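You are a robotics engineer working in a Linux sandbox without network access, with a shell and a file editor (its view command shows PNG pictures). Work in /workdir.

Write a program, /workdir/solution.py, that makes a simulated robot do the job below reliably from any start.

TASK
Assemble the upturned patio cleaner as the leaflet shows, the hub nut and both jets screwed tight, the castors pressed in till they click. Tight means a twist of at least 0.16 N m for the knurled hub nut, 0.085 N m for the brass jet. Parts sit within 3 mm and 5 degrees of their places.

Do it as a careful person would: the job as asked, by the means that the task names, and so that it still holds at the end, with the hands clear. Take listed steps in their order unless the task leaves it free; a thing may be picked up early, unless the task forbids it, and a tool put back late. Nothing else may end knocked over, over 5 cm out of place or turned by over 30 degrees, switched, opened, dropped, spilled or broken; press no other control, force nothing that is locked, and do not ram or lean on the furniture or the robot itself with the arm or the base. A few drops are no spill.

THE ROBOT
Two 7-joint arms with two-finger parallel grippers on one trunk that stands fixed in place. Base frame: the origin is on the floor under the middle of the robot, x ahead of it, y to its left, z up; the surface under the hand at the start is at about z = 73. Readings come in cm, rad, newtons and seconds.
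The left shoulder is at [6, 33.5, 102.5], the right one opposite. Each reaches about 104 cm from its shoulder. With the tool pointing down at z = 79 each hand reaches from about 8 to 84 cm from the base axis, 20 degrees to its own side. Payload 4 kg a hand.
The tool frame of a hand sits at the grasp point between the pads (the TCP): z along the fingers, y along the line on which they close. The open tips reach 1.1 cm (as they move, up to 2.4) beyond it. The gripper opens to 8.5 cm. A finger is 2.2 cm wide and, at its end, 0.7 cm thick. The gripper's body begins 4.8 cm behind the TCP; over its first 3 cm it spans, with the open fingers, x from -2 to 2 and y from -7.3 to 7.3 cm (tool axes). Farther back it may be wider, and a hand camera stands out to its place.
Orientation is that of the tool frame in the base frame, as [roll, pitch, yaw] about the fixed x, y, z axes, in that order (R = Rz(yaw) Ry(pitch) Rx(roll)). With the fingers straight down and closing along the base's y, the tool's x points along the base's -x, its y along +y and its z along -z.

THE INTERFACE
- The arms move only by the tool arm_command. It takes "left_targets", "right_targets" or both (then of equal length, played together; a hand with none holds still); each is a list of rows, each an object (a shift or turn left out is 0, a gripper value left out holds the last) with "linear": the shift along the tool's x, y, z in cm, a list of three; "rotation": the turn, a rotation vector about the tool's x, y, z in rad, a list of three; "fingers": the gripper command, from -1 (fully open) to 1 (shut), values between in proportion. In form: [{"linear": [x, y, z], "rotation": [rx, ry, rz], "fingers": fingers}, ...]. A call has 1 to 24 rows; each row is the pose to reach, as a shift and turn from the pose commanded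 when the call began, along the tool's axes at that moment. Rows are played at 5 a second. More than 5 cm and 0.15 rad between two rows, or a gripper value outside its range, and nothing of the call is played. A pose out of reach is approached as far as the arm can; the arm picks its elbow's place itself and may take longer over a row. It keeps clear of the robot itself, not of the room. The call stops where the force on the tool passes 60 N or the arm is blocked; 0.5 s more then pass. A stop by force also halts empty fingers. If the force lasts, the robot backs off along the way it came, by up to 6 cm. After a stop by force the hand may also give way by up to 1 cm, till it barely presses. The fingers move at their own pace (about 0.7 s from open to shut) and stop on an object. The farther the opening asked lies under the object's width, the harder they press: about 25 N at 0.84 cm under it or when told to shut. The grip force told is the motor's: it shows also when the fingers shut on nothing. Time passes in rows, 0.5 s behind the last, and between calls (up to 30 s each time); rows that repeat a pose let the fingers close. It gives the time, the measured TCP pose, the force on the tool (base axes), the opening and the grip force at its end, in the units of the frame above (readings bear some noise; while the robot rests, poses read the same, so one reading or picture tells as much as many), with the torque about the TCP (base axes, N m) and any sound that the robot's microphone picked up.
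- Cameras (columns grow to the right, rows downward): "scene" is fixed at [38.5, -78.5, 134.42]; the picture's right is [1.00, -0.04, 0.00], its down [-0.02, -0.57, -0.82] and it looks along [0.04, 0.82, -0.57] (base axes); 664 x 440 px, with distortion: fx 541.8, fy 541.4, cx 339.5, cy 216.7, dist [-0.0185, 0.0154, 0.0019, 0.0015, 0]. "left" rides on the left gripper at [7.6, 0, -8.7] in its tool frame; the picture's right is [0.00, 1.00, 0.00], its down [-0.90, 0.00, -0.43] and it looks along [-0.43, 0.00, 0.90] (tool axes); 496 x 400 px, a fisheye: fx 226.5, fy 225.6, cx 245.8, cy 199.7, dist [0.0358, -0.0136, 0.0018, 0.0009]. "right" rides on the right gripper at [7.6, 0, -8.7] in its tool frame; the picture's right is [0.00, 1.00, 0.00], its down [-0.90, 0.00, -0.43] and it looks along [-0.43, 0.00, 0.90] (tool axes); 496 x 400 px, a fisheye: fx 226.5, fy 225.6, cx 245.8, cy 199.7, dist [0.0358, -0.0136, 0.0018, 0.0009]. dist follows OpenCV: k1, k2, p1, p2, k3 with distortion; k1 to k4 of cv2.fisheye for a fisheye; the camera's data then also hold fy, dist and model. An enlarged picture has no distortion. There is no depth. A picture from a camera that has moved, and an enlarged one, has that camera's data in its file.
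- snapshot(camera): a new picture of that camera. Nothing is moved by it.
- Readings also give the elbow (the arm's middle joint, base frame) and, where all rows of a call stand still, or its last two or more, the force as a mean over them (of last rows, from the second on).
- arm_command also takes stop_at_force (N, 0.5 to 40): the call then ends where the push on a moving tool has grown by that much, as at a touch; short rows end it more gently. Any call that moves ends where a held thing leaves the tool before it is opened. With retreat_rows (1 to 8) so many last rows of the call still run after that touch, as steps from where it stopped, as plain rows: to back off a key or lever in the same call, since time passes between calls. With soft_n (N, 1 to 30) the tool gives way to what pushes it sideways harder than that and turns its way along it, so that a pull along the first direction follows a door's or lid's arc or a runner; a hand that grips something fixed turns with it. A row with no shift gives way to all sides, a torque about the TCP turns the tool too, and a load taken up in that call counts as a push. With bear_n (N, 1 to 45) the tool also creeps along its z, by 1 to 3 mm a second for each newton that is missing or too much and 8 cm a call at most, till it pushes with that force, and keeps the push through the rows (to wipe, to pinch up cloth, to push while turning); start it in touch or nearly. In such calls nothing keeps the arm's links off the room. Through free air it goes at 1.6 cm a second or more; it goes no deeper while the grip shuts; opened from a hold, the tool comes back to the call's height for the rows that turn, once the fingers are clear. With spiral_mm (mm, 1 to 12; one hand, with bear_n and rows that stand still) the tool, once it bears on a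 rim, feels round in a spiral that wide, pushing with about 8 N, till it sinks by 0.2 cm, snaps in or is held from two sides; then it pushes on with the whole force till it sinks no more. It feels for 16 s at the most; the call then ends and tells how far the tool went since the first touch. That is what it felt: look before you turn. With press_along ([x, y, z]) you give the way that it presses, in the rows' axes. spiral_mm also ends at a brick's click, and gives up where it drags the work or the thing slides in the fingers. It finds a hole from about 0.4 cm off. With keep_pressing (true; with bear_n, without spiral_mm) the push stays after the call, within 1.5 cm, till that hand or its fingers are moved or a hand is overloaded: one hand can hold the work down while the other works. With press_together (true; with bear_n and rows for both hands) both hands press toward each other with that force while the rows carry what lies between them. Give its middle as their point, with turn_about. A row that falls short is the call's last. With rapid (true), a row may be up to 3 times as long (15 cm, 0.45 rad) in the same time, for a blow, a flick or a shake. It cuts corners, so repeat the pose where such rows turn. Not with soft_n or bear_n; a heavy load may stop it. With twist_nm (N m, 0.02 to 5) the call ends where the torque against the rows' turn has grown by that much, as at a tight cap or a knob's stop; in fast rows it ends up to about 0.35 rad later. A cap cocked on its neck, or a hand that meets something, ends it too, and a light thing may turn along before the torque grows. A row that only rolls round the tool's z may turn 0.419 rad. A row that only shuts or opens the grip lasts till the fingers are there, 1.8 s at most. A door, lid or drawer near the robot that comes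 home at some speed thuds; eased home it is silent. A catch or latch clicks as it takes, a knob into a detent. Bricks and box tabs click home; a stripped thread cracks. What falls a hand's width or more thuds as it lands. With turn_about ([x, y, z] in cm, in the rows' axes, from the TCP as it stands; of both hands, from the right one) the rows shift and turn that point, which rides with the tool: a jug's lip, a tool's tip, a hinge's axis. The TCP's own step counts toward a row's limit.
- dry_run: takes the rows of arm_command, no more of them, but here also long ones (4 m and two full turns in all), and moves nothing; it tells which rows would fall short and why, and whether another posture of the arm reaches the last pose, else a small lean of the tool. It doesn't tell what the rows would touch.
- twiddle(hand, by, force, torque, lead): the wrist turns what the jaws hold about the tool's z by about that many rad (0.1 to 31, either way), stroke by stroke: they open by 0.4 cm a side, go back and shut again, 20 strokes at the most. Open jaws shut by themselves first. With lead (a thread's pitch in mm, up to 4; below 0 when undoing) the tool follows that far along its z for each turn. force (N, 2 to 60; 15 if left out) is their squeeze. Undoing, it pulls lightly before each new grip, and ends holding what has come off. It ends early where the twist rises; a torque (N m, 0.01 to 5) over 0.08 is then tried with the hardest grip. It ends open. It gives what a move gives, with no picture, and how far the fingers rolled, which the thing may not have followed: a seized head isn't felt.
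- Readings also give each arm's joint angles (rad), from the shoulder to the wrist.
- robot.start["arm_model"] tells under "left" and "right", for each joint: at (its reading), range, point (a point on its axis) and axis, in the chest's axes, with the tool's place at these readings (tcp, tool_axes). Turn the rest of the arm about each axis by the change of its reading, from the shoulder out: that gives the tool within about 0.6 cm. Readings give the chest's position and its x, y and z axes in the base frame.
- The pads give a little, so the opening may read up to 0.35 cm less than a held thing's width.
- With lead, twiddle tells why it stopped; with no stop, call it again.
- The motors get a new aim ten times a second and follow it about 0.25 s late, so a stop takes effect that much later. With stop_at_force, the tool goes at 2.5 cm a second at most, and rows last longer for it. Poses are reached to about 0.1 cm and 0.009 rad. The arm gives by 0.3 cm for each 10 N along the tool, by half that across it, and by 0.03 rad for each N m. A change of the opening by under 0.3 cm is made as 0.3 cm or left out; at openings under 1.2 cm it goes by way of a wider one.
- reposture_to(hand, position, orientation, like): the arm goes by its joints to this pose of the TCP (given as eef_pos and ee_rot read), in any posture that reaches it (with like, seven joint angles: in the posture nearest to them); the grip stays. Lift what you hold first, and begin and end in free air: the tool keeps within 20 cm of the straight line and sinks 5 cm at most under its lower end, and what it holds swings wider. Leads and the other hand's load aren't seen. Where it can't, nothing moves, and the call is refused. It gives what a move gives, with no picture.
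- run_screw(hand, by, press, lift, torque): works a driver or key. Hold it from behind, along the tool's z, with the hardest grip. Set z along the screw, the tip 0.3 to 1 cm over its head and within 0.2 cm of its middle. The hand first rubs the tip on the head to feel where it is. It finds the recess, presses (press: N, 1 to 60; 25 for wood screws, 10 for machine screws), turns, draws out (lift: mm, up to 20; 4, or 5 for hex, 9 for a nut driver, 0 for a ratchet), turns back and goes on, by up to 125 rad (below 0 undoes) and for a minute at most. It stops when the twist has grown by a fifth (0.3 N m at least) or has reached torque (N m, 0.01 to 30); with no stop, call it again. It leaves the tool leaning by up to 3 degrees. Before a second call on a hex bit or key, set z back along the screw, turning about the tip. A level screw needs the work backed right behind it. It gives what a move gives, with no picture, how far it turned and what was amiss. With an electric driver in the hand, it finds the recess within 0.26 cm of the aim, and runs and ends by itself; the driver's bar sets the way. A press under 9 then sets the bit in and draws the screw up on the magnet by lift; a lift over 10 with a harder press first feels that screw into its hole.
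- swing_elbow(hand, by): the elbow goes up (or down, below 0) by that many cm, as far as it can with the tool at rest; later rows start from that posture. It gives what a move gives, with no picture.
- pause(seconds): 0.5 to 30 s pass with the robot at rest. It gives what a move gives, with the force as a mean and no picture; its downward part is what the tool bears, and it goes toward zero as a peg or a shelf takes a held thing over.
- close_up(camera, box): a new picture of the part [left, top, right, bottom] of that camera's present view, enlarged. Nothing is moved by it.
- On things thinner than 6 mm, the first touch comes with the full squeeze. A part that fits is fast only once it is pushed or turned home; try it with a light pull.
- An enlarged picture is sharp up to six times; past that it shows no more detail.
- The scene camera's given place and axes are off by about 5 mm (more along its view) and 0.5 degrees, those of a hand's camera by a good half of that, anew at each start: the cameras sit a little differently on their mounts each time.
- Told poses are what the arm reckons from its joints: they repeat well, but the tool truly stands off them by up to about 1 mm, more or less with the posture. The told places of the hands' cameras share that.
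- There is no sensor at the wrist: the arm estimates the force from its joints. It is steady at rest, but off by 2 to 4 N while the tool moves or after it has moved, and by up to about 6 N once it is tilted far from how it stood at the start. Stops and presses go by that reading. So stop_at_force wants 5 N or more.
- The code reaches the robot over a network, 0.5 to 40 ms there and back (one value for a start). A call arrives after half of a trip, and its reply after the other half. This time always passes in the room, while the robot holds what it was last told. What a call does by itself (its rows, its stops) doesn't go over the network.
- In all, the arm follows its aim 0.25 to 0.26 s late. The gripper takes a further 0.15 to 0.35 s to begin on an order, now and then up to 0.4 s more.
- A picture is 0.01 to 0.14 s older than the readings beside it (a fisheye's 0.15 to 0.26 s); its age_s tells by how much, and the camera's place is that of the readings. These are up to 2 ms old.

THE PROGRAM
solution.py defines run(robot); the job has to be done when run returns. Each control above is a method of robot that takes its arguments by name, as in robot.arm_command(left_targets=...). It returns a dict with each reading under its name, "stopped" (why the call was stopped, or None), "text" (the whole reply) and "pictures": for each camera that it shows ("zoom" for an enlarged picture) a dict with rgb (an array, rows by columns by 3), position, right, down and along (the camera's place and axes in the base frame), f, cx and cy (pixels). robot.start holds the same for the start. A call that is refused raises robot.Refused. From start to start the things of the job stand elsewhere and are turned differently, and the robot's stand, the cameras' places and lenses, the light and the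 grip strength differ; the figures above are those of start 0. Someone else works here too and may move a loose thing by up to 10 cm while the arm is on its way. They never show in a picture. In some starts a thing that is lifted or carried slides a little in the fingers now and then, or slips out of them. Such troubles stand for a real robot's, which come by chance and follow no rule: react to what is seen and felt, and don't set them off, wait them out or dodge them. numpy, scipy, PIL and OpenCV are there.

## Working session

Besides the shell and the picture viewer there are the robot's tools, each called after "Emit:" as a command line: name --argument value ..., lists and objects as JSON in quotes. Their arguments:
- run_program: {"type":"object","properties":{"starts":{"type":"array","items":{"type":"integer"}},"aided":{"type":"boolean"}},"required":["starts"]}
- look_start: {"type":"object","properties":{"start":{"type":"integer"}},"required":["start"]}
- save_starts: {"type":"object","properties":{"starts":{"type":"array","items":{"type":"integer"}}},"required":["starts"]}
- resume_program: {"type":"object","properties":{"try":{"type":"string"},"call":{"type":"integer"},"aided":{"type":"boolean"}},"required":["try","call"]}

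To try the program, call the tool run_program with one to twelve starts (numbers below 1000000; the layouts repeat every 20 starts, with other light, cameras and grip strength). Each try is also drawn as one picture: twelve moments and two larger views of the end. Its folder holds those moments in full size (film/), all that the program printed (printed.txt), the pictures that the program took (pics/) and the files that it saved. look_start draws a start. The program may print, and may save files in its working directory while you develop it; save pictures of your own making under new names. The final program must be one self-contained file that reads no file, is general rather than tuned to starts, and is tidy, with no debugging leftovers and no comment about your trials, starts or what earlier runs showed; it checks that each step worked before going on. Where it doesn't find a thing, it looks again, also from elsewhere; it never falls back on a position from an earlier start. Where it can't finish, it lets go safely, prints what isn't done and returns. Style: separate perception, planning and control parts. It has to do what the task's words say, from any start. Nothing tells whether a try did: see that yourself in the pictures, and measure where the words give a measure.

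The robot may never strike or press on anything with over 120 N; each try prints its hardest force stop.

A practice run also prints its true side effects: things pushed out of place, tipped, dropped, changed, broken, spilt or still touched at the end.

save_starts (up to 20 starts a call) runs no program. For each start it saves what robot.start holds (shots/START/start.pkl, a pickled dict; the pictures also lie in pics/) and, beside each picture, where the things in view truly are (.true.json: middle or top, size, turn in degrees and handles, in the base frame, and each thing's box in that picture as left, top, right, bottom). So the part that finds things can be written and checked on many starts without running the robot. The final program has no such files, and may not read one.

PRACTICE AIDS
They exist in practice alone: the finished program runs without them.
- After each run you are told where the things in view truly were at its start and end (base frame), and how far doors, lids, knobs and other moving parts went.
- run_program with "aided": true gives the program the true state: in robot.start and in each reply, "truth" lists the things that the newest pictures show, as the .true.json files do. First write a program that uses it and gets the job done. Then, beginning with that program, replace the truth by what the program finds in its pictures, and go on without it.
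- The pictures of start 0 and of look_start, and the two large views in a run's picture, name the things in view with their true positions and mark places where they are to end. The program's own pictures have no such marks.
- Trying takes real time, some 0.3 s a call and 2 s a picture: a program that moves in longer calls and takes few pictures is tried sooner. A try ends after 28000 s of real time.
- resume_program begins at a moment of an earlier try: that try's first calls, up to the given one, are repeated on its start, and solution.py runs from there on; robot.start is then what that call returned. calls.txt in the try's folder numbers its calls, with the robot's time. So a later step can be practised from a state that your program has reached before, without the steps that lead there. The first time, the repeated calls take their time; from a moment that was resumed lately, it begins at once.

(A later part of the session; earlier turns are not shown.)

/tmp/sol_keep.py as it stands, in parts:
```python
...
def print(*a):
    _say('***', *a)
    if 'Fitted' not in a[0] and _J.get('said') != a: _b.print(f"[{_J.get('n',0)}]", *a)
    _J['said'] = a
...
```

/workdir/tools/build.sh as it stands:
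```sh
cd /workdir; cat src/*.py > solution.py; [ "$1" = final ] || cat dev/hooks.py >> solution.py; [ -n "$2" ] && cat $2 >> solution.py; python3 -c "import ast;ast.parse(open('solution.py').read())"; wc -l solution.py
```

```bash
cd /workdir; cat src/g_planning*
```

```text
HOVER = 9.5
CARRY = 7.3
STRIDES = (0.7, 0.7, 0.7, 0.7, 0.7, 0.7, 1.7)
CLOSE_LOOK = 3.0
PAD_CLEARANCE = 0.09
WRIST = 31.0
DEAD_END = 12.0
SLIDE_LENGTHS = (0.5, 0.8, 1.05, 1.3, 1.8, 3.2)
EYE = (7.6, 0.0, -8.7)
LEANING_TILTS = (0.0, -0.25, 0.25, -0.5, 0.5)
HINGE_TILT = 0.6
TURNING_TILTS = (0.0, -0.3, 0.3, -0.61, 0.61, -0.785, 0.785, -0.96, 0.96)


@dataclasses.dataclass(eq=False)
class Goal:
    """A pose to leave a part in: on a seat, or on the table if there is none."""

    pose: np.ndarray
    seat: Seat = None
    cost: float = 0.0


@dataclasses.dataclass(eq=False)
class Grasp:
    """The tool's pose in a part's frame, the part's width there, and how much wider the fingers open.

    A part with a hinge, a frame in its own, swings on the pads about that frame's y till it is the other way up.
    """

    tool: np.ndarray
    width: float
    cost: float = 0.0
    spare: float = 1.4
    hinge: np.ndarray = None

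    def swung(self, share=1.0):
        """The tool's pose in the part's frame after this share of the swing."""
        if self.hinge is None:
            return self.tool
        return self.hinge @ turn(y=share * (HINGE_TILT - math.pi)) @ inverse(self.hinge) @ self.tool


@dataclasses.dataclass(eq=False)
class Move:
    arm: object
    part: Thing
    grasp: Grasp
    goal: Goal
    cost: float


@dataclasses.dataclass(eq=False)
class Slide(Move):
    """A move along the ground: the fingers go a level approach, press, pinch or push the part, and go a stroke."""

    manner: str
    approach: np.ndarray
    stroke: np.ndarray


def trailing_yaw(deck):
    """The castors' yaw in the deck's frame: along the bar, wheels to the right as in the leaflet."""
    return 0.0 if deck.pose[1, 0] > 0 else math.pi


def seat_goals(bench, seats):
    goals = []
    for seat in seats:
        for index, yaw in enumerate(yaws(2 if seat.kind is BAR else 24)):
            pose = bench.home(seat) @ turn(z=trailing_yaw(bench.deck)) @ yaw
            goals.append(Goal(pose, seat, 0.3 if seat.kind is CASTOR and index else 0.0))
    return goals


def deepest(axes, offsets, width, floors):
    """For pads shifted across the tool by each offset: how far their tips may reach along it.

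    axes is the tool's frame in the part's; floors lists poses of the part, each with a height to stay above.
    """
    depths = np.full(len(offsets), np.inf)
    for pose, floor in floors:
        across, closing, along, height = (pose @ axes)[2]
        room = height + across * offsets - abs(across) * PAD_HALF_WIDTH - abs(closing) * (width / 2 + 1.0) - floor
        depths = np.minimum(depths, room / max(-along, 0.01))
    return depths


def pad_place(grip, axes, floors):
    """Where across and along the fingers the pads cover most of a grip's faces, and how well."""
    offsets = span(-1.0, 1.0, 0.05)
    places = np.c_[offsets, 0 * offsets, np.minimum(deepest(axes, offsets, grip.width, floors), 1.6)]
    half_x, half_z = grip.patch
    faces = apply(inverse(axes) @ grip.place, grid(np.linspace(-half_x, half_x, 5), [0.0],
                                                   np.linspace(-half_z, half_z, 5)))
    inside = np.minimum(PAD_HALF_WIDTH - abs(faces[:, 0] - places[:, :1]), places[:, 2:] - faces[:, 2])
    cover = np.clip(inside + 0.1, 0, 0.7).mean(1) / 0.7 - 0.03 * abs(offsets)
    return places[cover.argmax()], cover.max()


def firm_grasps(part, goal, floors):
    """The ways to hold a part by its kind's grips, as it lies and in the goal's attitude."""
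    turning = likeness(part.pose, goal) < 0.9
    for grip, side in itertools.product(part.kind.grips, (1, -1)):
        across = side * (part.pose @ grip.place)[:3, 1]
        if max(abs(across[2]), abs((goal @ grip.place)[2, 1])) > (0.4 if len(part.kind.grips) == 1 else 0.15):
            continue
        down = unit(across * across[2] - UP)
        upright = frame(apply(part.pose, grip.place[:3, 3]), np.c_[np.cross(across, down), across, down])
        for tilt in TURNING_TILTS if turning else LEANING_TILTS:
            axes = inverse(part.pose) @ upright @ turn(y=tilt)
            if (goal @ axes)[2, 2] < -0.5:
                place, cover = pad_place(grip, axes, floors)
                if cover > 0.15:
                    yield Grasp(axes @ shift(*place) @ shift(z=-tip_depth(grip.width)), grip.width,
                                2 * (1 - cover) + 2 * (not turning) * tilt ** 2)


def makeshift_grasps(part, goal, floors, least_hold=0.3):
    """The ways to pinch a part between any two opposite spots, good for carrying it to a better place."""
    cloud = part.kind.shape.cloud
    cloud = cloud[::len(cloud) // 2500 + 1]
    lengthwise = heading(part.pose[:3, 0 if part.kind is BAR or abs(part.pose[2, 2]) > 0.7 else 2])
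    for yaw, tilt in itertools.product(lengthwise + np.arange(12) * math.pi / 12, (0.0, -0.3, 0.3, -0.6, 0.6)):
        axes = inverse(part.pose) @ pointing_down(part.middle, yaw) @ turn(y=tilt)
        if (goal @ axes)[2, 2] > -0.5:
            continue
        x, y, z = apply(inverse(axes), cloud).T
        offsets = span(max(x.min() - 0.6, -4.2), min(x.max() + 0.6, 4.2), max(0.3, np.ptp(x) / 20))
        for offset, depth in zip(offsets, np.minimum(deepest(axes, offsets, 3.0, floors), z.min() + 3.3)):
            inside = np.minimum(PAD_HALF_WIDTH - abs(x - offset), depth - z)
            between = np.flatnonzero(inside > -0.25)
            if len(between) < 10:
                continue
            low, high = y[between].min(), y[between].max()
            touches = [between[abs(y[between] - side) < 0.05] for side in (low, high)]
            hold = min(np.percentile(inside[touch], 60) for touch in touches)
            skew = math.dist(*((x[touch].mean(), z[touch].mean()) for touch in touches)) / (high - low + 0.01)
            if hold > least_hold and skew < 0.3 and 0.7 < high - low < 6.2:
                tool = axes @ shift(offset, (low + high) / 2, depth - tip_depth(high - low))
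                cost = 0.8 + 2 * max(0.7 - hold, 0) + 3 * skew + 0.1 * abs(offset) + tilt ** 2
                yield from (Grasp(tool @ side, high - low, cost) for side in yaws(2))


def hinged_grasps(floors):
    """The ways to hold an upturned bar by one boss, with the hand leaning away from the rest of it."""
    for grip, side in itertools.product(BOSS_GRIPS, yaws(2)):
        axes = grip.place @ turn(y=-HINGE_TILT) @ side
        place, cover = pad_place(grip, axes, floors)
        if cover > 0.15:
            yield Grasp(axes @ shift(*place) @ shift(z=-tip_depth(grip.width)), grip.width, 1 - cover, hinge=grip.place)


def pinches(part, ground):
    """The ways to pinch a part where there is little room, if only with the pads' edges."""
    for grasp in makeshift_grasps(part, part.pose, [(part.pose, ground + PAD_CLEARANCE)], least_hold=0.0):
        yield dataclasses.replace(grasp, spare=0.7)


def presses(part):
    """The ways to set the shut fingers on a part's top, as grasps of no width."""
    cloud = apply(part.pose, part.kind.shape.cloud)
    top = cloud[cloud[:, 2] > cloud[:, 2].max() - 0.12]
    for spot in top[np.unique(np.round(top[:, :2] / 0.7), axis=0, return_index=True)[1]][:24]:
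        for yaw, offset in itertools.product(np.arange(16) * math.pi / 8, (0.0, -0.8, 0.8)):
            tool = pointing_down(spot + tip_depth(0.0) * UP, yaw) @ shift(offset)
            cost = 0.3 * abs(offset) + min(0.3 * part.away(tool[:3, 3]), 1.0)
            yield Grasp(inverse(part.pose) @ tool, 0.0, cost, spare=0.0)


def pushes(part, ground, ahead):
    """The ways to set the shut fingers, or one open finger, at a part's back, leaning to reach under things."""
    back = ((apply(part.pose, part.kind.shape.cloud) - part.middle) @ ahead).min()
    for (gap, tilt), side in itertools.product(((0.0, 0.0), (0.0, 0.3), (OPEN, 0.45), (OPEN, 0.6)), yaws(2)):
        tool = pointing_down((*part.middle[:2], ground), heading(ahead)) @ turn(y=-tilt) @ side
        tool = tool @ turn(z=QUARTER * (gap > 0))
        tips = grid((-PAD_HALF_WIDTH, PAD_HALF_WIDTH), (-gap / 2, gap / 2), [tip_depth(gap)]) @ tool[:3, :3].T
        height = 0.2 + 0.7 * math.sin(tilt) * (gap > 0)
        step = (back - np.sort(tips @ ahead)[1 if gap else -1]) * ahead + (height - tips[:, 2].min()) * UP
        yield Grasp(inverse(part.pose) @ shift(*step) @ tool, gap, 1.0 + tilt, spare=0.0)


def grasps(part, ground, goal):
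    """The ways to hold a part that keep the pads clear where it lies and at the goal."""
    floors = [(part.pose, ground + PAD_CLEARANCE), (goal.pose, TABLE + PAD_CLEARANCE)]
    if goal.seat:
        keep_off = part.kind.keep_off + 0.5 * (part.kind is JET and lean(part.pose) < 0.4)
        return list(firm_grasps(part, goal.pose, [*floors, (np.eye(4), keep_off)]))
    if part.kind is BAR and likeness(part.pose, goal.pose) < -0.5:
        return list(hinged_grasps(floors[:1]))
    return [*firm_grasps(part, goal.pose, floors), *makeshift_grasps(part, goal.pose, floors)]


def tipped(kind, pose, angle):
    """A part's pose on the table after it is tipped toward its nearest rest by up to this angle."""
    rest = max(kind.rests, key=lambda rest: likeness(rest, pose))
    spin = rotation_vector(swing(pose[:3, :3] @ rest[2, :3], UP))
    middle = shift(*apply(pose, kind.middle))
    pose = middle @ turn(*unit(spin) * min(angle, np.linalg.norm(spin))) @ inverse(middle) @ pose
    return raised(pose, TABLE - Thing(kind, pose).bottom)


def fallen(kind, pose):
    """The part as it will lie when it is let go in this pose."""
    nearly = 0.5 < max(likeness(rest, pose) for rest in kind.rests) < 0.98
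    return Thing(kind, tipped(kind, pose, math.pi) if nearly else pose)


def descent(pose, tool, hinge):
    """The tool's poses on the way down to a part's pose on the table.

    A hanging bar is lowered in an arc about its far end, which is drawn along a little so that it can't jam.
    """
    if hinge is None:
        return [raised(pose @ tool, height) for height in (CARRY, 1.5)]
    pivot = shift(*(pose @ hinge)[:3, 3])
    along = unit((pose - pivot)[:3, 3] * (1, 1, 0))
    return [shift(*BAR_SWING * (1.2 * (1 - math.cos(angle)) * along + 0.97 * math.sin(angle) * UP)) @ pivot
            @ turn(*min(angle, 1.3) * np.cross(along, UP)) @ inverse(pivot) @ pose @ tool
            for angle in span(0.09, QUARTER, 0.25)[::-1]]


def resting_poses(part):
    """The poses to lay a part down in: usual ones or half way there, or tipped that way, or else as it lies."""
    kind = part.kind
    best = max(likeness(rest, part.pose) for rest in kind.rests)
    poses = [rest for rest in kind.rests if likeness(rest, part.pose) > best - 1e-6]
    if best < -0.5 and kind is not BAR:
        poses = [fall for fall in kind.falls if abs(likeness(fall, part.pose)) < 0.3]
    if poses:
        yield all_round(poses[0], 12)
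    for angle in (0.0,) if best < -0.5 else (0.7, 0.0) if best < 0.9 else ():
        yield all_round(shift(*-part.middle[:2], -TABLE) @ tipped(kind, part.pose, angle), 12)


class Relief:
    """Heights over the table of what a hand has to keep off, with a small margin unless it is to fit snugly."""

    def __init__(self, things, clutter, snug, spared=()):
        self.points = np.vstack([np.zeros((0, 3)), *(apply(thing.pose, thing.kind.shape.cloud) for thing in things)])
        heights = np.zeros(MAP_SIZE, np.float32)
        np.maximum.at(heights, map_cells(self.points), (self.points[:, 2] - TABLE).astype(np.float32))
        self.everything = cv2.dilate(np.maximum(heights, clutter), disc(1.0 / MAP_CELL))
        for point, radius in spared:
            cv2.circle(heights, tuple(int(cell) for cell in map_cells(point))[::-1], round(radius / MAP_CELL), 0.0, -1)
        self.snug = snug
        self.bare = heights
        self.tight = cv2.dilate(heights, disc(0.2 / MAP_CELL))
        self.roomy = cv2.dilate(heights, disc(0.8 / MAP_CELL))
        self.clutter = cv2.dilate(clutter, disc(0.4 / MAP_CELL))

    def undersides(self):
        """How far down things reach toward the table or the deck's floor; zero where there are none."""
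        points = self.points[self.points[:, 2] > TABLE + DECK_FLOOR + 0.1]
        heights = np.full(MAP_SIZE, 99.0, np.float32)
        np.minimum.at(heights, map_cells(points), (points[:, 2] - TABLE).astype(np.float32))
        return cv2.erode(heights, disc(0.3 / MAP_CELL)) * (heights < 99.0)

    def covers(self, part):
        """Whether something hangs over a part, so that it can't be lifted."""
        points = apply(part.pose, part.kind.shape.cloud)
        return self.undersides[map_cells(points)].max() > points[:, 2].max() - TABLE - 0.1

    def cost(self, points, ducking=False):
        """Infinite if these points are in or, unless ducking, under something, else more the less room they have."""
        cells, heights = map_cells(points), points[:, 2] - TABLE
        if ducking:
            heights = np.where(heights < self.undersides[cells], np.inf, heights)
        tight, roomy, clutter = ((layer[cells] - heights).max() for layer in (
            self.bare if ducking or self.snug else self.tight, self.roomy, self.clutter))
        grazes = 0.3 * math.sqrt((self.tight[cells] > heights).sum()) if self.snug else 0.0
        return math.inf if tight > -0.02 else grazes + 1.5 * min(max(roomy, 0), 1) + 2.0 * min(max(clutter, 0), 4)

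    def room(self):
        """The level distances from all that stands higher than the deck's floor."""
        free = np.maximum(self.tight, self.clutter) < DECK_FLOOR + 0.1
        return cv2.distanceTransform(free.astype(np.uint8), cv2.DIST_L2, 5) * MAP_CELL

    def blocking(self, starts, ends):
        """How far something stands up into each of these lines of sight."""
        points = starts + span(0.05, 0.6, 0.025)[:, None, None] * (ends - starts)
        return np.clip((self.tight[map_cells(points)] + TABLE - points[..., 2]).max(0), 0, 2)

    def headroom(self, points):
        return (points[..., 2] - TABLE - self.everything[map_cells(points)]).min()


def spread(poses, points):
    """The points as carried by each of the poses."""
    return points @ poses[:, :3, :3].transpose(0, 2, 1) + poses[:, None, :3, 3]


def in_line(tools, pose):
    """Which of the tool poses lie about straight above or below this one."""
    cosines = ((tools[:, :3, :3] * pose[:3, :3]).sum((1, 2)) - 1) / 2
    return (np.hypot(*(tools[:, :2, 3] - pose[:2, 3]).T) < 1.5) & (cosines > math.cos(0.14))


class Planner:
    """Chooses arms, grasps and ways for one state of the bench."""

    def __init__(self, bench, without=None, seats=(), snug=False):
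        things = [thing for thing in bench.things if thing is not without]
        spared = [(bench.home(seat)[:3, 3], 1.3 if seat.kind is JET else 2.35) for seat in seats]
        self.bench = bench
        self.relief = Relief(things, bench.clutter, snug)
        self.relief_round_seats = Relief(things, bench.clutter, False, spared) if spared else self.relief
        self.placings = {}

    def costs(self, arm, tools, widths, spare=0.0, at_seat=False):
        """The cost of coming straight down to each of these tool poses; infinite where that can't be done."""
        tools, relief = np.array(tools), self.relief_round_seats if at_seat else self.relief
        costs = np.array([relief.cost(apply(tool, hand_points(round(width, 1), round(width + spare, 1))))
                          for tool, width in zip(tools, np.broadcast_to(widths, len(tools)))])
        wrists = tools[:, :3, 3] - WRIST * tools[:, :3, 2]
        costs[(wrists[:, 0] < 18) | (arm.sign * wrists[:, 1] < -36)] = np.inf
        free = np.flatnonzero(np.isfinite(costs))
        if len(free):
            above = shift(z=HOVER) @ tools[free]
            joints, margin = arm.kinematics.solve(above)
            margin = np.minimum(margin, arm.kinematics.solve(tools[free], joints)[1])
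            eyes, tips = spread(tools[free], np.array([EYE, (0.0, 0.0, 1.8)])).swapaxes(0, 1)
            steepness = np.arccos(unit(eyes + HOVER * UP - tools[free, :3, 3])[:, 2])
            mishaps = sum(in_line(tools[free], pose) for pose in arm.mishaps)
            costs[free] += (np.where(margin < 0.12, np.inf, 3 * np.maximum(0.5 - margin, 0))
                            + 0.5 * (1 + tools[free, 2, 2]) + 0.6 * np.maximum(steepness - 0.6, 0)
                            + 0.04 * abs(joints - arm.joints).sum(1) - 0.5 * in_line(tools[free], arm.pose)
                            + 0.01 * np.maximum(-arm.sign * wrists[free, 1], 0) + 1.0 * mishaps ** 2
                            + relief.blocking(tips, eyes + CLOSE_LOOK * UP))
        return costs

    def arc_costs(self, arm, ways):
        """The cost of following each of these rows of tool poses."""
        joints, margin = None, np.inf
        for poses in ways.swapaxes(0, 1):
            joints, reached = arm.kinematics.solve(poses, joints)
            margin = np.minimum(margin, reached)
        headroom = np.array([self.relief.headroom(spread(way[:-1], hand_points(2.0))) for way in ways])
        return np.where((margin > 0.15) & (headroom > 0.5), 3 * np.maximum(0.5 - margin, 0), np.inf)

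    def placing(self, arm, grasp, goals):
        """The best goal for a part held in this grasp, and its cost."""
        tool = grasp.swung()
        key = (arm.side, (tool.round(2) + 0.0).tobytes(), id(goals))
        if key not in self.placings:
            seat = goals[0].seat
            tools = np.array([raised(goal.pose @ tool, seat.slack if seat else 0.0) for goal in goals])
            costs = self.costs(arm, tools, grasp.width, 1.0, at_seat=seat is not None)
            costs += [goal.cost for goal in goals]
            if seat:
                rims = np.array([goal.pose[:3, 3] for goal in goals]) + (seat.entry - 0.4) * UP
                eyes = spread(tools, np.array([EYE]))[:, 0] + (CLOSE_LOOK - seat.slack) * UP
                costs += 6 * np.minimum(self.relief_round_seats.blocking(rims, eyes), 0.4)
            if grasp.hinge is not None:
                costs += self.arc_costs(arm, np.array([descent(goal.pose, tool, grasp.hinge) for goal in goals]))
            self.placings[key] = (goals[costs.argmin()], costs.min(), goals)
        return self.placings[key][:2]

    def transfer(self, arms, part, goals):
        """The cheapest way to take a part to one of the goals in one go, or None."""
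        if self.relief.covers(part):
            return None
        ground = part.bottom + 0.15 if self.bench.is_aloft(part) else self.bench.ground(part.middle)
        for height in (0.0, 0.5):
            move = self.cheapest(arms, part, grasps(part, ground + height, goals[0]), goals)
            if move:
                return move
        return None

    def cheapest(self, arms, part, options, goals):
        """The cheapest move with one of these grasps, or None."""
        moves = []
        for arm, (spare, extra) in itertools.product(arms if options else (), ((1.4, 0.0), (0.7, 0.7))):
            if any(move.cost < 1.5 + extra for move in moves if move.arm is arm):
                continue
            costs = self.costs(arm, [part.pose @ grasp.tool for grasp in options],
                               [grasp.width for grasp in options], spare)
            costs += [grasp.cost + extra + 0.2 * arm.parked for grasp in options]
            for index in np.argsort(costs)[:6]:
                if np.isfinite(costs[index]):
                    goal, cost = self.placing(arm, options[index], goals)
                    grasp = dataclasses.replace(options[index], spare=spare)
                    moves.append(Move(arm, part, grasp, goal, costs[index] + cost))
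        return min((move for move in moves if np.isfinite(move.cost)), key=lambda move: move.cost, default=None)

    def free_places(self, kind, poses, near):
        """Rounds of places on the table for a part, one in each of these poses.

        Roomy and near ones, well back from the table's edge, come first.
        """
        room = cv2.distanceTransform((self.relief.everything == 0).astype(np.uint8), cv2.DIST_L2, 5) * MAP_CELL
        edge = MAP_CORNER[0] + MAP_CELL * room.any(1).argmax()
        spots = grid(span(26, 64, 1.0), span(-32, 36, 1.0), [TABLE])
        drawbacks = 0.05 * np.linalg.norm(spots - near, axis=1) + 0.25 * np.maximum(edge + 15 - spots[:, 0], 0)
        outline = kind.shape.cloud[::len(kind.shape.cloud) // 150]
        rooms = np.array([room[map_cells(spots[:, None] + apply(pose, outline))].min(1) for pose in poses])
        worths = np.where(rooms > 0.5, np.minimum(rooms, 4.0) - drawbacks, -np.inf)
        for _ in range(5):
            best = spots[worths.argmax(1)]
            yield [shift(*spot) @ pose for spot, pose, worth in zip(best, poses, worths.max(1)) if worth > -np.inf]
            worths[np.linalg.norm(spots - best[:, None], axis=2) < 10] = -np.inf

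    def onward_cost(self, arms, part, goals):
        """The cost of going on to the goals from a stop, which is high where that takes another stop."""
        move = self.transfer(arms, part, goals)
        if move:
            return move.cost
        if part.kind is BAR and part.pose[2, 2] < -0.5:
            tools = [part.pose @ grasp.tool for grasp in hinged_grasps([(part.pose, TABLE + PAD_CLEARANCE)])]
            return DEAD_END + min(6.0, *(self.costs(arm, tools, BOSS_GRIPS[0].width, 1.4).min() for arm in arms))
        return DEAD_END

    def detour(self, arms, part, goals):
        """The cheapest way to put a part where it can better be taken to the goals from, with its choice of stops."""
        for poses in () if self.relief.covers(part) else resting_poses(part):
            stops, move = [], None
            for places in self.free_places(part.kind, poses, part.middle):
                stops = stops + [Goal(pose, cost=self.onward_cost(arms, fallen(part.kind, pose), goals))
                                 for pose in places if not is_near(pose, part.pose, 2.0, 0.3)]
                move = self.transfer(arms, part, stops) if stops else None
                if move and move.cost < 8.0:
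                    break
            if move:
                return move, stops
        return None, []

    def slides(self, arms, part, manner, options, approach, strokes):
        """The ways to slide a part, with the fingers set down in the best of these grasps, but an approach away."""
        def fingers(grasp):
            gaps = round(grasp.width, 1), round(grasp.width + grasp.spare, 1)
            return apply(part.pose @ grasp.tool, hand_points(*gaps))

        back = inverse(part.pose) @ shift(*-approach) @ part.pose
        options = [dataclasses.replace(grasp, tool=back @ grasp.tool) for grasp in options]
        ducking = manner != "press"
        ranks = [grasp.cost + self.relief.cost(fingers(grasp) + approach, ducking) for grasp in options]
        options = [options[index] for index in np.argsort(ranks)[:60] if np.isfinite(ranks[index])]
        for arm in arms if options else ():
            costs = self.costs(arm, [part.pose @ grasp.tool for grasp in options],
                               [grasp.width for grasp in options], options[0].spare)
            costs += [grasp.cost + 3.0 * self.bench.vain_slides.count((part.kind, manner)) for grasp in options]
            for index, stroke in itertools.product(np.argsort(costs)[:min(8, np.isfinite(costs).sum())], strokes):
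                sweep = sum(self.relief.cost(fingers(options[index]) + approach + share * stroke, ducking)
                            for share in (0.0, 0.35, 0.7, 1.0))
                yield Slide(arm, part, options[index], Goal(shift(*stroke) @ part.pose), costs[index] + 0.2 * sweep,
                            manner, approach, stroke)

    def free(self, arms, part):
        """The best way to slide a part that can't be taken toward the open, or None."""
        cloud = apply(part.pose, part.kind.shape.cloud[::len(part.kind.shape.cloud) // 150])

        def gain(stroke):
            rooms = self.relief.room[map_cells(cloud + np.multiply.outer((0.0, 0.5, 1.0), stroke[None]))]
            return np.where(rooms > 0, np.sqrt(rooms), -4.0).mean(1) @ (-3, 1, 2)

        rays = [[stroke for stroke in np.outer(SLIDE_LENGTHS, level(index * math.pi / 8)) if gain(stroke) > 0.3]
                for index in range(16)]
        ground = self.bench.ground(part.middle)
        holds = list(pinches(part, ground))
        moves = list(self.slides(arms, part, "press", presses(part), np.zeros(3), sum(rays, [])))
        for strokes in filter(None, rays):
            ahead = unit(strokes[0])
            long_strokes = [stroke for stroke in strokes if stroke @ ahead > 1]
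            moves += self.slides(arms, part, "pinch", holds, -ahead, long_strokes)
            for run_up in (0.4, 1.2):
                moves += self.slides(arms, part, "push", pushes(part, ground, ahead), run_up * ahead, strokes)
        flat_topped = abs(part.pose[2, 2]) > 0.95 and part.kind not in (JET, CASTOR)
        for move in moves:
            move.cost -= (2.0 if move.manner != "press" or flat_topped else 0.7) * gain(move.stroke)
        return min((move for move in moves if np.isfinite(move.cost)), key=lambda move: move.cost, default=None)

    def route(self, arm, target):
        """The poses and postures to cross through, from over the tool to over a target; None if it is out of reach.

        The way rises only where there is something to clear, and a load goes straight if the arm can follow that.
        """
        kinematics, points = arm.kinematics, arm.bulk
        (end,), (margin,) = kinematics.solve([target])
        if margin < 0:
            return None
        steps = max(1, math.ceil((abs(end - arm.joints) / STRIDES).max() * (2 if arm.load else 1)))
        postures = np.linspace(arm.joints, end, steps + 1)
        poses = np.array([arm.pose, *kinematics.forward(postures)[0][1:-1], target])
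        straight, lows = poses.copy(), spread(poses, points)[..., 2].min(1)
        straight[:, :2, 3] = np.linspace(arm.pose[:2, 3], target[:2, 3], steps + 1)
        straight[:, 2, 3] += np.linspace(lows[0], lows[-1], steps + 1) - lows
        if arm.load and (straight[1:-1, 0, 3] - WRIST * straight[1:-1, 0, 2] > 18).all() and (
                kinematics.solve(straight, postures)[1][1:-1] > 0.1).all():
            poses = straight
        wanted = min(1.3 if arm.load else 2.0, self.relief.headroom(spread(poses[[0, -1]], points)) - 0.3)
        route = poses, postures
        for _ in range(6):
            postures, margins = kinematics.solve(poses, postures)
            if margins[0] < -0.3 or margins[1:].min() < 0:
                break
            route = poses, postures
            lacks = [wanted - self.relief.headroom(spread(kinematics.forward(np.linspace(*ends, 10))[0], points))
                     for ends in itertools.pairwise(postures)]
            if max(lacks) <= 0:
                break
            lacks = np.maximum([*lacks, 0], [0, *lacks])
            poses = np.array([raised(pose, min(lack + 0.3, 4.0) * (lack > 0)) for pose, lack in zip(poses, lacks)])
        return route
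```

```bash
cd /workdir; grep -n '^\[7[2-7][0-9] ' runs/050_start170/log.txt | cut -c1-420 | head -30; ls runs/050_start170/film | head -30; grep -n "hardest\|side\|force" runs/050_start170/printed.txt | head
```

```text
247:[723 1328s c226]  seat s0.24 [-0.02 -0.05  0.02  0.    0.   -0.  ] deckz 72.98 | deck s0.59 [-0.02  0.03 -0.01  0.  ] play -0.2
248:[723 1328s c226]  stance castor [-0.12  0.02 -0.24] lean 0.003 yaw -1 s0.72
249:[723 1328s c226] *** Fitted: castor
250:[723 1328s c228] CHOOSE castor [40.66 23.09 73.9 ] left cost 4.15 w2.29 grasp 1.26 spare 1.4 pick tilt 17d camyaw -77 place tilt 17d camyaw 45 [39.79 24.03 74.07] STOPOVER
251:[728 1343s c229]  part castor s0.77 lean 92 [40.7  23.16 73.92] [0.04 0.07 0.02 0.02 0.01 0.  ]
252:[732 1350s c229]  part castor s0.73 lean 93 [40.72 23.17 73.93] [ 0.02  0.01  0.01  0.   -0.   -0.  ]
253:[739 1365s c230]    arm_command {'stop_at_force': 12.0} [41.75, 25.19, 78.83] F [-1.0, 1.1, 2.1] gap 2.2 stopped in row 3 (left hand): the force on the tool changed by as much as was asked; the commanded pose now lies on the row's line, as far along as the tool got
254:[739 1365s c230] *** Setback: the left hand was stopped: stopped in row 3 (left hand): the force on the tool changed by as much as was asked; the commanded pose now lies on the row's line, as far along as the tool got
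255:[775 1387s c230]    TRUE castor [21.  38.8  1.3] 118.0 tilt 90
256:[775 1387s c230]    reposture_to {} [28.58, 20.61, 99.48] F [-0.9, 2.3, 1.2] gap 0.0 heard: thud, thud | stopped (left hand): the held thing left the tool; the commanded pose is now the measured one
257:[775 1387s c230] *** Setback: the castor left the fingers
258:[776 1389s c230]    TRUE castor [12.  11.6  5.7] 112.0 tilt 65
00_0s.png
01_42s.png
02_124s.png
03_177s.png
04_275s.png
05_546s.png
06_777s.png
07_1216s.png
08_1421s.png
09_1664s.png
10_2065s.png
11_2310s.png
5:[739] Setback: the left hand was stopped: stopped in row 3 (left hand): the force on the tool changed by as much as was asked; the commanded pose now lies on the row's line, as far along as the tool got
```

```bash
cd /workdir; cat tools/mm.py | head -40; cat /tmp/t11.py | head -50
```

```text
import sys,cv2,glob,numpy as np
ims=[]
for a in sys.argv[1:]:
    run,n=a.split(':'); 
    for f in sorted(glob.glob(f'/workdir/runs/{run}/v{int(n):04d}_*.jpg')):
        im=cv2.imread(f); ims.append(cv2.resize(im,(400,round(400*im.shape[0]/im.shape[1]))))
h=max(i.shape[0] for i in ims); ims=[np.pad(i,((0,h-i.shape[0]),(0,0),(0,0))) for i in ims]
while len(ims)%4 and len(ims)>4: ims.append(ims[0]*0)
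cv2.imwrite('/tmp/m.png',np.vstack([np.hstack(ims[i:i+4]) for i in range(0,len(ims),4)]))
exec(open('/tmp/t9.py').read().split("if __name__")[0])
import re
def setarm(J,arm,pose,joints,gap):
    r=J.link.readings
    r[arm.side+'_eef_pos']=pose[:3,3].tolist(); r[arm.side+'_ee_rot']=Rotation.from_matrix(pose[:3,:3]).as_euler('xyz').tolist(); r[arm.side+'_joint angles']=list(joints); r[arm.side+'_finger_gap']=gap
def ld(run,n):
    J=job(run,66); b=J.bench
    d=pickle.load(open(f'runs/{run}/state{n}.pkl','rb'))
    b.fitted={S[i]:p for i,p in d['fitted'].items()}; b.bar_play=d['play']; b.deck.pose=d['things'][0][1]; J.done={S[i] for i in d['done']}
    b.loose=[Thing(KINDS[nm],p,s) for nm,p,s in d['things'] if nm not in('deck','castor rack')]
    b.clutter=d['clutter'].astype(np.float32).repeat(2,0).repeat(2,1)
    return J
for run in sys.argv[1:]:
  for n in sorted(int(re.findall(r'\d+',f.split('/')[-1])[0]) for f in glob.glob(f'runs/{run}/state*.pkl')):
    J=ld(run,n); b=J.bench
    step=next((st for st in STEPS if not J.done.issuperset(st)),None)
    if not step or any(s in b.fitted and s not in J.done for s in step): continue
    seats=[s for s in step if s not in J.done]
    try: m,goals=J.choose(seats)
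    except Setback as e: print(run,n,e); continue
    if isinstance(m,Slide): continue
    arm=m.arm; T=m.part.pose@m.grasp.tool; K=arm.kinematics
    j=K.solve([raised(T,HOVER)])[0]; b.loose.remove(m.part); arm.load=Load(m.part.kind,m.grasp,m.part.pose)
    setarm(J,arm,T,j[0],m.grasp.width); T=raised(T,arm.shortfall(T)); j=K.solve([T],j)[0]; setarm(J,arm,T,j[0],m.grasp.width)
    g=m.goal
    tgt=raised(g.pose@m.grasp.tool,max(g.seat.entry+3,TABLE+CARRY-g.pose[2,3])) if g.seat else descent(g.pose,m.grasp.swung(),m.grasp.hinge)[0]
    tgt=raised(tgt,arm.shortfall(tgt)); P=Planner(b); t=time.time()
    poses,post=P.route(arm,tgt); t=time.time()-t
    way=np.concatenate([K.forward(np.linspace(a,c,12))[0] for a,c in itertools.pairwise(post)])
    L=spread(way,arm.load.bulk); B=spread(way,arm.bulk)
    dev=np.abs(np.cross(np.r_[unit((tgt-T)[:2,3]),0],np.c_[(way-T)[:,:2,3],np.zeros(len(way))])[:,2]).max()
    print(run[9:],n,m.part.kind.name[-6:],arm.side[0],f'c{m.cost:.1f}',tl(T),'>',tl(tgt),'seat' if g.seat else f'STOP {g.pose[:2,3].round()}','steps',len(poses)-1,f'load z {L[...,2].min(1).min()-73:.1f}-{L[...,2].min(1).max()-73:.1f} low {B[...,2].min()-73:.1f} head {P.relief.headroom(B):.1f} dev {dev:.1f} marg {K.margin(post).min():.2f} {t:.1f}s',flush=True)
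```

View /workdir/runs/050_start170/film/07_1216s.png

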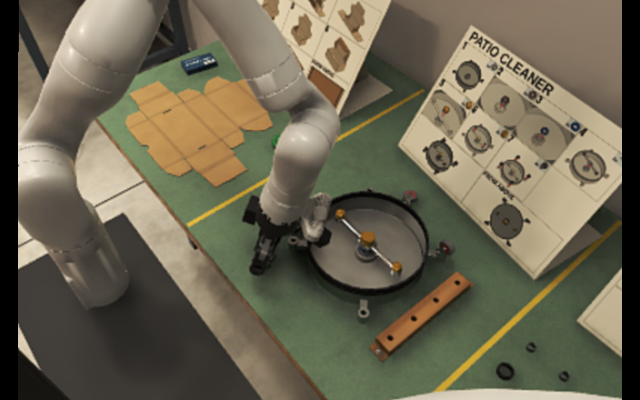

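```bash
cd /workdir; cat tools/res.py; cp solution.py /tmp/solution_v30_hooks.py
cat > solution.py <<'EOF'
import numpy as np, cv2
def run(robot):
    s=robot.start
    for k in ('left_eef_pos','left_ee_rot','left_wrist_force','left_torque','left_joint angles','left_elbow','left_finger_gap'): print(k,s[k])
    print(s['text'][-600:])
    r=robot.pause(seconds=1.0); print(r['left_wrist_force'],r['left_eef_pos'])
    for c in ('scene','left'):
        p=robot.snapshot(camera=c)['pictures'][c]; cv2.imwrite(f'z_{c}.png',p['rgb'][:,:,::-1])
    p=robot.close_up(camera='scene',box=[200,100,420,260])['pictures']['zoom']; cv2.imwrite('z_zoom.png',p['rgb'][:,:,::-1])
EOF
```

```text
# res.py RUN N [body.py] : build a solution that resumes from stateN.pkl (or the bench pkl before N)
import sys,glob,pickle,base64,zlib,os,numpy as np
run,n=sys.argv[1],int(sys.argv[2]); D=f'/workdir/runs/{run}/'
num=lambda f,t:int(f.split(t)[-1][:-4])
fs=[f for f in glob.glob(D+'state*.pkl') if num(f,'state')<=n]
if fs: d=pickle.load(open(max(fs,key=lambda f:num(f,'state')),'rb'))
else:
    sys.path.insert(0,'/workdir/tools'); import pl
    k=max(num(f,'bench') for f in glob.glob(D+'bench*.pkl') if num(f,'bench')<=n); J=pl.job(run,k); b=J.bench
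    S=[s for st in pl.STEPS for s in st]; s=dict(J.link.readings); s.pop('truth',None)
    s['pictures']={k:{**p,'rgb':np.zeros((*p['rgb'].shape[:2],0),np.uint8)} for k,p in s['pictures'].items()}
    d=dict(things=[(t.kind.name,t.pose,float(t.score)) for t in [b.deck,*b.rack,*b.loose]],clutter=b.clutter[::2,::2].astype(np.float16),mounts={a.side:a.mount for a in J.arms},parked={a.side:False for a in J.arms},fitted={S.index(s):p for s,p in b.fitted.items()},done=[S.index(s) for s in J.done],votes=1,play=0,start=s)
body=open(sys.argv[3]).read() if len(sys.argv)>3 else 'def body(job):\n    try: job.work()\n    finally: job.finish()\n'
open('/tmp/extra.py','w').write(f'''
import base64 as _64, zlib as _z
_D = _pickle.loads(_z.decompress(_64.b64decode({base64.b64encode(zlib.compress(pickle.dumps(d)))!r})))
{body}
def run(robot):
    import types
    now = robot.start
    job = Job(types.SimpleNamespace(start=_D['start']))
    job.link.robot = robot; job.link.readings = now if 'left_eef_pos' in now else robot.pause(seconds=0.5)
    _J['n'] = {n}
    _restore(job, _D)
    body(job)
''')
os.system('sh /workdir/tools/build.sh dev /tmp/extra.py')
```

Emit:
resume_program --try "050_start170" --call 739 --aided true

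```text
start 170: the program ran to its end; ended at 1366 s after 4 calls; force stops 0; side effects: pc castor1 is still touched; picture: runs/051_start170/film.png
truly, at the start (base frame, cm): patio cleaner deck middle [48.0, 8.5, 75.9], turned -90.0 degrees; ball bearing middle [53.3, 29.1, 73.6], turned 139.0 degrees; seal collar middle [29.0, 11.8, 73.4], turned 55.0 degrees; spray bar middle [39.8, 32.3, 73.6], turned -24.0 degrees; knurled hub nut middle [31.8, 4.9, 73.7], turned -57.0 degrees; castor middle [63.1, 12.3, 74.0], turned 86.0 degrees; castor middle [40.8, 23.2, 74.0], turned -2.0 degrees; castor middle [31.6, 18.5, 74.0], turned 113.0 degrees; castor middle [58.2, -17.6, 74.0], turned -117.0 degrees; brass jet middle [44.3, -5.3, 73.8], turned 104.0 degrees; brass jet middle [63.3, -2.1, 73.8], turned -115.0 degrees; cup seal middle [49.8, -23.8, 73.4], turned -90.0 degrees; hollow dowel middle [56.5, -24.0, 73.6], turned -90.0 degrees; cup seal middle [42.9, -24.1, 73.4], turned -90.0 degrees; seal retainer middle [49.7, -30.4, 73.5], turned -90.0 degrees; hollow dowel middle [56.5, -30.5, 73.6], turned -90.0 degrees
truly, at the end (base frame, cm): patio cleaner deck middle [47.9, 7.9, 75.9], turned -90.0 degrees; ball bearing middle [47.9, 7.9, 74.8], turned 119.0 degrees; seal collar middle [47.9, 8.0, 75.9], turned 72.0 degrees; spray bar middle [47.9, 7.9, 76.9], turned -90.0 degrees; knurled hub nut middle [47.9, 7.9, 78.3], turned -27.0 degrees; castor middle [63.1, 12.3, 74.0], turned 86.0 degrees; castor middle [41.6, 25.6, 75.9], turned 140.0 degrees; castor middle [38.0, -2.6, 76.9], turned -90.0 degrees; castor middle [57.9, -2.5, 76.9], turned -89.0 degrees; brass jet middle [47.9, 15.7, 77.9], turned 178.0 degrees; brass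 jet middle [47.9, 0.1, 77.9], turned -15.0 degrees; brown mailer right inner wall middle [38.7, 43.7, 73.1], turned to -0.0 degrees (shut 90.0, open 0.0); brown mailer right wall top middle [38.7, 46.7, 73.1], turned to -0.0 degrees (shut 90.0, open 0.0); brown mailer right outer wall middle [38.7, 49.8, 73.1], turned to -0.0 degrees (shut 90.0, open 0.0); brown mailer right back ear middle [46.0, 51.0, 73.1], turned to 0.0 degrees (shut 90.0, open 0.0); brown mailer right front ear middle [31.4, 51.0, 73.1], turned to -0.0 degrees (shut 90.0, open 0.0)
truly, parts that move: brown mailer right inner wall turns from 90 (shut) to 0 (open) degrees: -0 at the start, -0 to -0 on the way, -0 at the end; brown mailer right wall top turns from 90 (shut) to 0 (open) degrees: -0 at the start, -0 to -0 on the way, -0 at the end; brown mailer right outer wall turns from 90 (shut) to 0 (open) degrees: -0 at the start, -0 to -0 on the way, -0 at the end; brown mailer right front ear turns from 90 (shut) to 0 (open) degrees: -0 at the start, -0 to -0 on the way, -0 at the end; brown mailer right back ear turns from 90 (shut) to 0 (open) degrees: 0 at the start, 0 to 0 on the way, 0 at the end; brown mailer right lid wing turns from 90 (shut) to 0 (open) degrees: 0 at the start, 0 to 0 on the way, 0 at the end; brown mailer front wall turns from 90 (shut) to 0 (open) degrees: 0 at the start, 0 to 0 on the way, 0 at the end
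left_eef_pos [41.76, 25.18, 78.82]
left_ee_rot [-3.128, 0.283, 0.784]
left_wrist_force [-1.0, 1.1, 2.1]
left_torque [0.18, -0.2, 0.01]
left_joint angles [-0.237, 0.719, -0.414, 1.922, 0.087, 0.738, -0.96]
left_elbow [32.6, 40.01, 134.3]
left_finger_gap 2.2
49.99, 103.98]
right_ee_rot: [3.138, 0.002, 0.003]
right_wrist_force: [-1.2, -1.3, -0.9]
right_torque: [-0.02, -0.43, 0.29]
right_finger_gap: 4.0
right_gripper_force: 0.0
right_joint angles: [-0.953, 0.04, -0.389, 1.845, 0.021, 1.26, 0.564]
right_elbow: [6.29, -34.5, 144.51]
left joints allow a turn about the tool's z of: [5.061, -3.316]
chest position: [-0.0, 0.0, 102.48]
chest axes: [[1.0, 0.0, 0.0], [0.0, 1.0, 0.0], [0.0, 0.0, 1.0]]
stopped in row 3 (left hand): the force on the tool changed by as much as was asked; the commanded pose now lies on the row's line, as far along as the tool got
[-1.1, 0.7, 1.3] [41.76, 25.16, 78.82]
```

```bash
cd /workdir; cp /tmp/solution_v30_hooks.py solution.py; python3 -c "
import cv2,numpy as np
a=[cv2.imread(f'runs/051_start170/z_{n}.png') for n in ('zoom','left')]
a=[cv2.resize(i,(round(i.shape[1]*480/i.shape[0]),480)) for i in a]
cv2.imwrite('/tmp/m.png',np.hstack(a))"
```

```text
(no output)
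```

View /tmp/m.png

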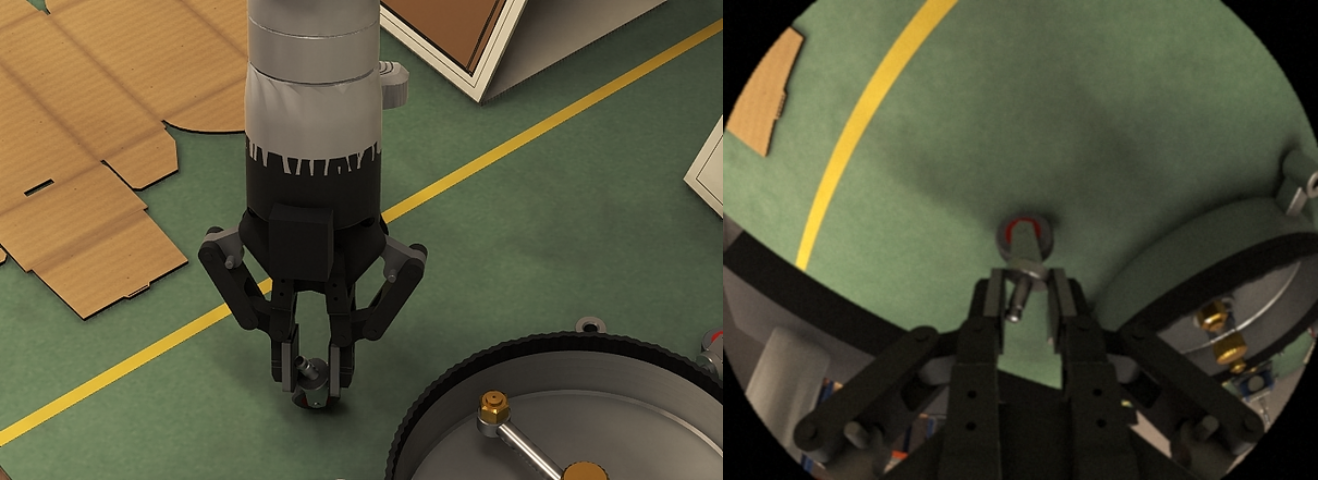

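```bash
cd /workdir; cat > /tmp/cnt.py <<'EOF'
import glob,re,collections
C=collections.Counter(); runs=0
for f in sorted(glob.glob('runs/0[3-5]*_start*/log.txt')):
    L=open(f).read().split('\n'); 
    if len(L)<100: continue
    runs+=1; held=False
    for i,l in enumerate(L):
        if '  held s' in l: held=True
        if 'release' in l or 'left the fingers' in l or 'CHOOSE' in l or 'stance' in l: held=False
        if '*** Setback' in l:
            msg=re.sub(r'(left|right) (hand|arm)','hand',l.split('Setback: ')[1])[:44]
            nxt=next((m for m in L[i+1:i+12] if 'survey' in m or 'CHOOSE' in m or 'Setback' in m),'')
            if held or 'stopped' in msg or 'something lies' in msg: C[(msg,held,'survey' in nxt)]+=1; 
            if (held or 'stopped' in msg or 'something lies' in msg) and f>'runs/040': print(f[5:-8],l[:90],'S' if 'survey' in nxt else '')
print(runs)
for k,v in C.most_common(): print(v,k)
EOF
python3 /tmp/cnt.py
```

```text
040_start110 [821 1522s c498] *** Setback: the castor's seat can't be made out S
040_start110 [931 1680s c596] *** Setback: the castor's seat can't be made out S
040_start110 [1040 1827s c703] *** Setback: the left hand was stopped: stopped in row 2 (left hand): th S
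040_start110 [1263 2142s c927] *** Setback: the castor's seat can't be made out S
040_start110 [1370 2284s c1013] *** Setback: the castor's seat can't be made out S
040_start110 [1475 2423s c1122] *** Setback: the castor's seat can't be made out S
040_start110 [1578 2559s c1213] *** Setback: the castor's seat can't be made out S
040_start110 [1686 2700s c1293] *** Setback: the castor's seat can't be made out S
040_start110 [1793 2840s c1389] *** Setback: the castor's seat can't be made out S
040_start110 [1901 2993s c1471] *** Setback: the left hand was stopped: stopped in row 2 (left hand): t S
040_start110 [2011 3145s c1557] *** Setback: the left hand was stopped: stopped in row 2 (left hand): t S
040_start111 [615 1239s c269] *** Setback: the left hand was stopped: stopped in row 2 (left hand): the S
040_start111 [916 1669s c456] *** Setback: the left hand was stopped: stopped in row 2 (left hand): the S
040_start111 [1113 1930s c664] *** Setback: the castor's seat can't be made out S
040_start111 [1334 2234s c869] *** Setback: the left hand was stopped: stopped in row 2 (left hand): th S
040_start111 [1537 2507s c1068] *** Setback: the left hand was stopped: stopped in row 2 (left hand): t S
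040_start111 [1639 2643s c1166] *** Setback: the castor's seat can't be made out S
040_start111 [1727 2765s c1218] *** Setback: the castor's seat can't be made out S
040_start111 [1833 2918s c1298] *** Setback: the castor's seat can't be made out 
040_start112 [334 742s c85] *** Setback: the brass jet can't be fitted as it is held 
040_start112 [624 1290s c206] *** Setback: the right hand was stopped: stopped in row 2 (right hand): t S
040_start112 [735 1442s c294] *** Setback: the castor's seat can't be made out S
040_start112 [983 1791s c475] *** Setback: the left hand was stopped: stopped in row 2 (left hand): the S
040_start112 [1096 1949s c562] *** Setback: the left hand was stopped: stopped in row 2 (left hand): th S
040_start112 [1207 2085s c587] *** Setback: the castor's seat can't be made out S
040_start112 [1319 2244s c684] *** Setback: the left hand was stopped: stopped in row 2 (left hand): th S
040_start112 [1424 2385s c762] *** Setback: the castor's seat can't be made out S
040_start112 [1615 2625s c891] *** Setback: the left hand was stopped: stopped in row 2 (left hand): th S
040_start112 [1724 2774s c972] *** Setback: the castor's seat can't be made out 
040_start113 [785 1457s c441] *** Setback: the castor's seat can't be made out S
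040_start113 [1012 1755s c649] *** Setback: the left hand was stopped: stopped in row 2 (left hand): th S
040_start113 [1122 1899s c744] *** Setback: the castor's seat can't be made out S
040_start114 [313 696s c74] *** Setback: the brass jet's seat can't be made out S
040_start114 [986 1666s c578] *** Setback: the castor's seat can't be made out S
040_start114 [1101 1828s c669] *** Setback: the left hand was stopped: stopped in row 2 (left hand): th S
040_start114 [1210 1971s c767] *** Setback: the castor's seat can't be made out S
040_start114 [1319 2118s c862] *** Setback: the castor's seat can't be made out S
040_start114 [1388 2206s c928] *** Setback: something lies where the castor was to go S
040_start115 [732 1382s c269] *** Setback: the castor's seat can't be made out S
040_start115 [834 1516s c333] *** Setback: the castor's seat can't be made out S
040_start115 [939 1664s c442] *** Setback: the left hand was stopped: stopped in row 3 (left hand): the S
040_start115 [1158 1928s c553] *** Setback: the left hand was stopped: stopped in row 2 (left hand): th S
040_start115 [1372 2216s c708] *** Setback: the castor's seat can't be made out S
040_start115 [1473 2348s c765] *** Setback: the castor's seat can't be made out S
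040_start115 [1576 2494s c861] *** Setback: the castor's seat can't be made out S
040_start115 [1670 2631s c905] *** Setback: the left hand was stopped: stopped in row 2 (left hand): th 
040_start116 [1026 1788s c616] *** Setback: the left hand was stopped: stopped in row 2 (left hand): th S
040_start116 [1143 1950s c716] *** Setback: the left hand was stopped: stopped in row 3 (left hand): th S
040_start117 [635 1222s c208] *** Setback: the castor's seat can't be made out S
040_start117 [723 1341s c305] *** Setback: the castor's seat can't be made out S
040_start117 [826 1477s c392] *** Setback: the castor's seat can't be made out S
040_start117 [932 1634s c459] *** Setback: the left hand was stopped: stopped in row 2 (left hand): the S
040_start117 [1035 1775s c554] *** Setback: the castor's seat can't be made out S
040_start117 [1141 1928s c632] *** Setback: the castor's seat can't be made out S
040_start117 [1246 2077s c706] *** Setback: the left hand was stopped: stopped in row 2 (left hand): th S
040_start117 [1351 2226s c804] *** Setback: the castor's seat can't be made out S
040_start117 [1456 2371s c881] *** Setback: the castor's seat can't be made out S
040_start117 [1563 2524s c949] *** Setback: the left hand was stopped: stopped in row 2 (left hand): th S
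040_start117 [1666 2658s c1049] *** Setback: the castor's seat can't be made out S
040_start117 [1769 2796s c1126] *** Setback: the castor's seat can't be made out S
040_start117 [1873 2933s c1183] *** Setback: the castor's seat can't be made out S
040_start117 [1977 3079s c1274] *** Setback: the castor's seat can't be made out 
040_start118 [1220 2064s c751] *** Setback: the right hand was stopped: stopped in row 2 (right hand):  S
040_start118 [1666 2701s c1144] *** Setback: the castor's seat can't be made out S
040_start118 [1884 3000s c1268] *** Setback: the left hand was stopped: stopped in row 2 (left hand): t S
040_start119 [476 996s c191] *** Setback: the castor's seat can't be made out S
040_start119 [584 1146s c263] *** Setback: the left hand was stopped: stopped in row 2 (left hand): the S
040_start119 [793 1421s c445] *** Setback: the left hand was stopped: stopped in row 2 (left hand): the S
040_start119 [1095 1802s c698] *** Setback: the left hand was stopped: stopped in row 2 (left hand): th S
040_start119 [1207 1954s c767] *** Setback: the left hand was stopped: stopped in row 2 (left hand): th S
040_start119 [1313 2091s c826] *** Setback: the left hand was stopped: stopped in row 2 (left hand): th S
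040_start119 [1401 2209s c914] *** Setback: the castor's seat can't be made out S
046_start133 [126 208s c61] *** Setback: the blue collar doesn't go onto its seat 
046_start150 [584 1056s c274] *** Setback: the brass jet can't be made out in the fingers 
046_start150 [662 1168s c285] *** Setback: the brass jet can't be fitted as it is held 
049_start162 [255 513s c94] *** Setback: the brass jet can't be fitted as it is held 
049_start163 [652 1248s c160] *** Setback: something lies where the castor was to go S
050_start166 [83 101s c56] *** Setback: the deck isn't where it was seen S
050_start170 [739 1365s c230] *** Setback: the left hand was stopped: stopped in row 3 (left hand): the 
88
37 ("the castor's seat can't be made out", True, True)
26 ('the hand was stopped: stopped in row 2 (hand', True, True)
4 ("the brass jet can't be fitted as it is held", True, False)
3 ("the castor's seat can't be made out", True, False)
2 ('the hand was stopped: stopped in row 1 (hand', False, True)
2 ('something lies where the castor was to go', False, True)
2 ('the hand was stopped: stopped in row 3 (hand', True, True)
1 ('the hand was stopped: stopped in row 1 (hand', False, False)
1 ('the hand was stopped: stopped in row 3 (hand', False, True)
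1 ("the spray bar doesn't go onto its seat", True, False)
1 ("the brass jet's seat can't be made out", True, True)
1 ('something lies where the castor was to go', True, True)
1 ('the hand was stopped: stopped in row 2 (hand', True, False)
1 ("the blue collar doesn't go onto its seat", True, False)
1 ("the brass jet can't be made out in the finge", True, False)
1 ("the deck isn't where it was seen", True, True)
1 ('the hand was stopped: stopped in row 3 (hand', False, False)
```

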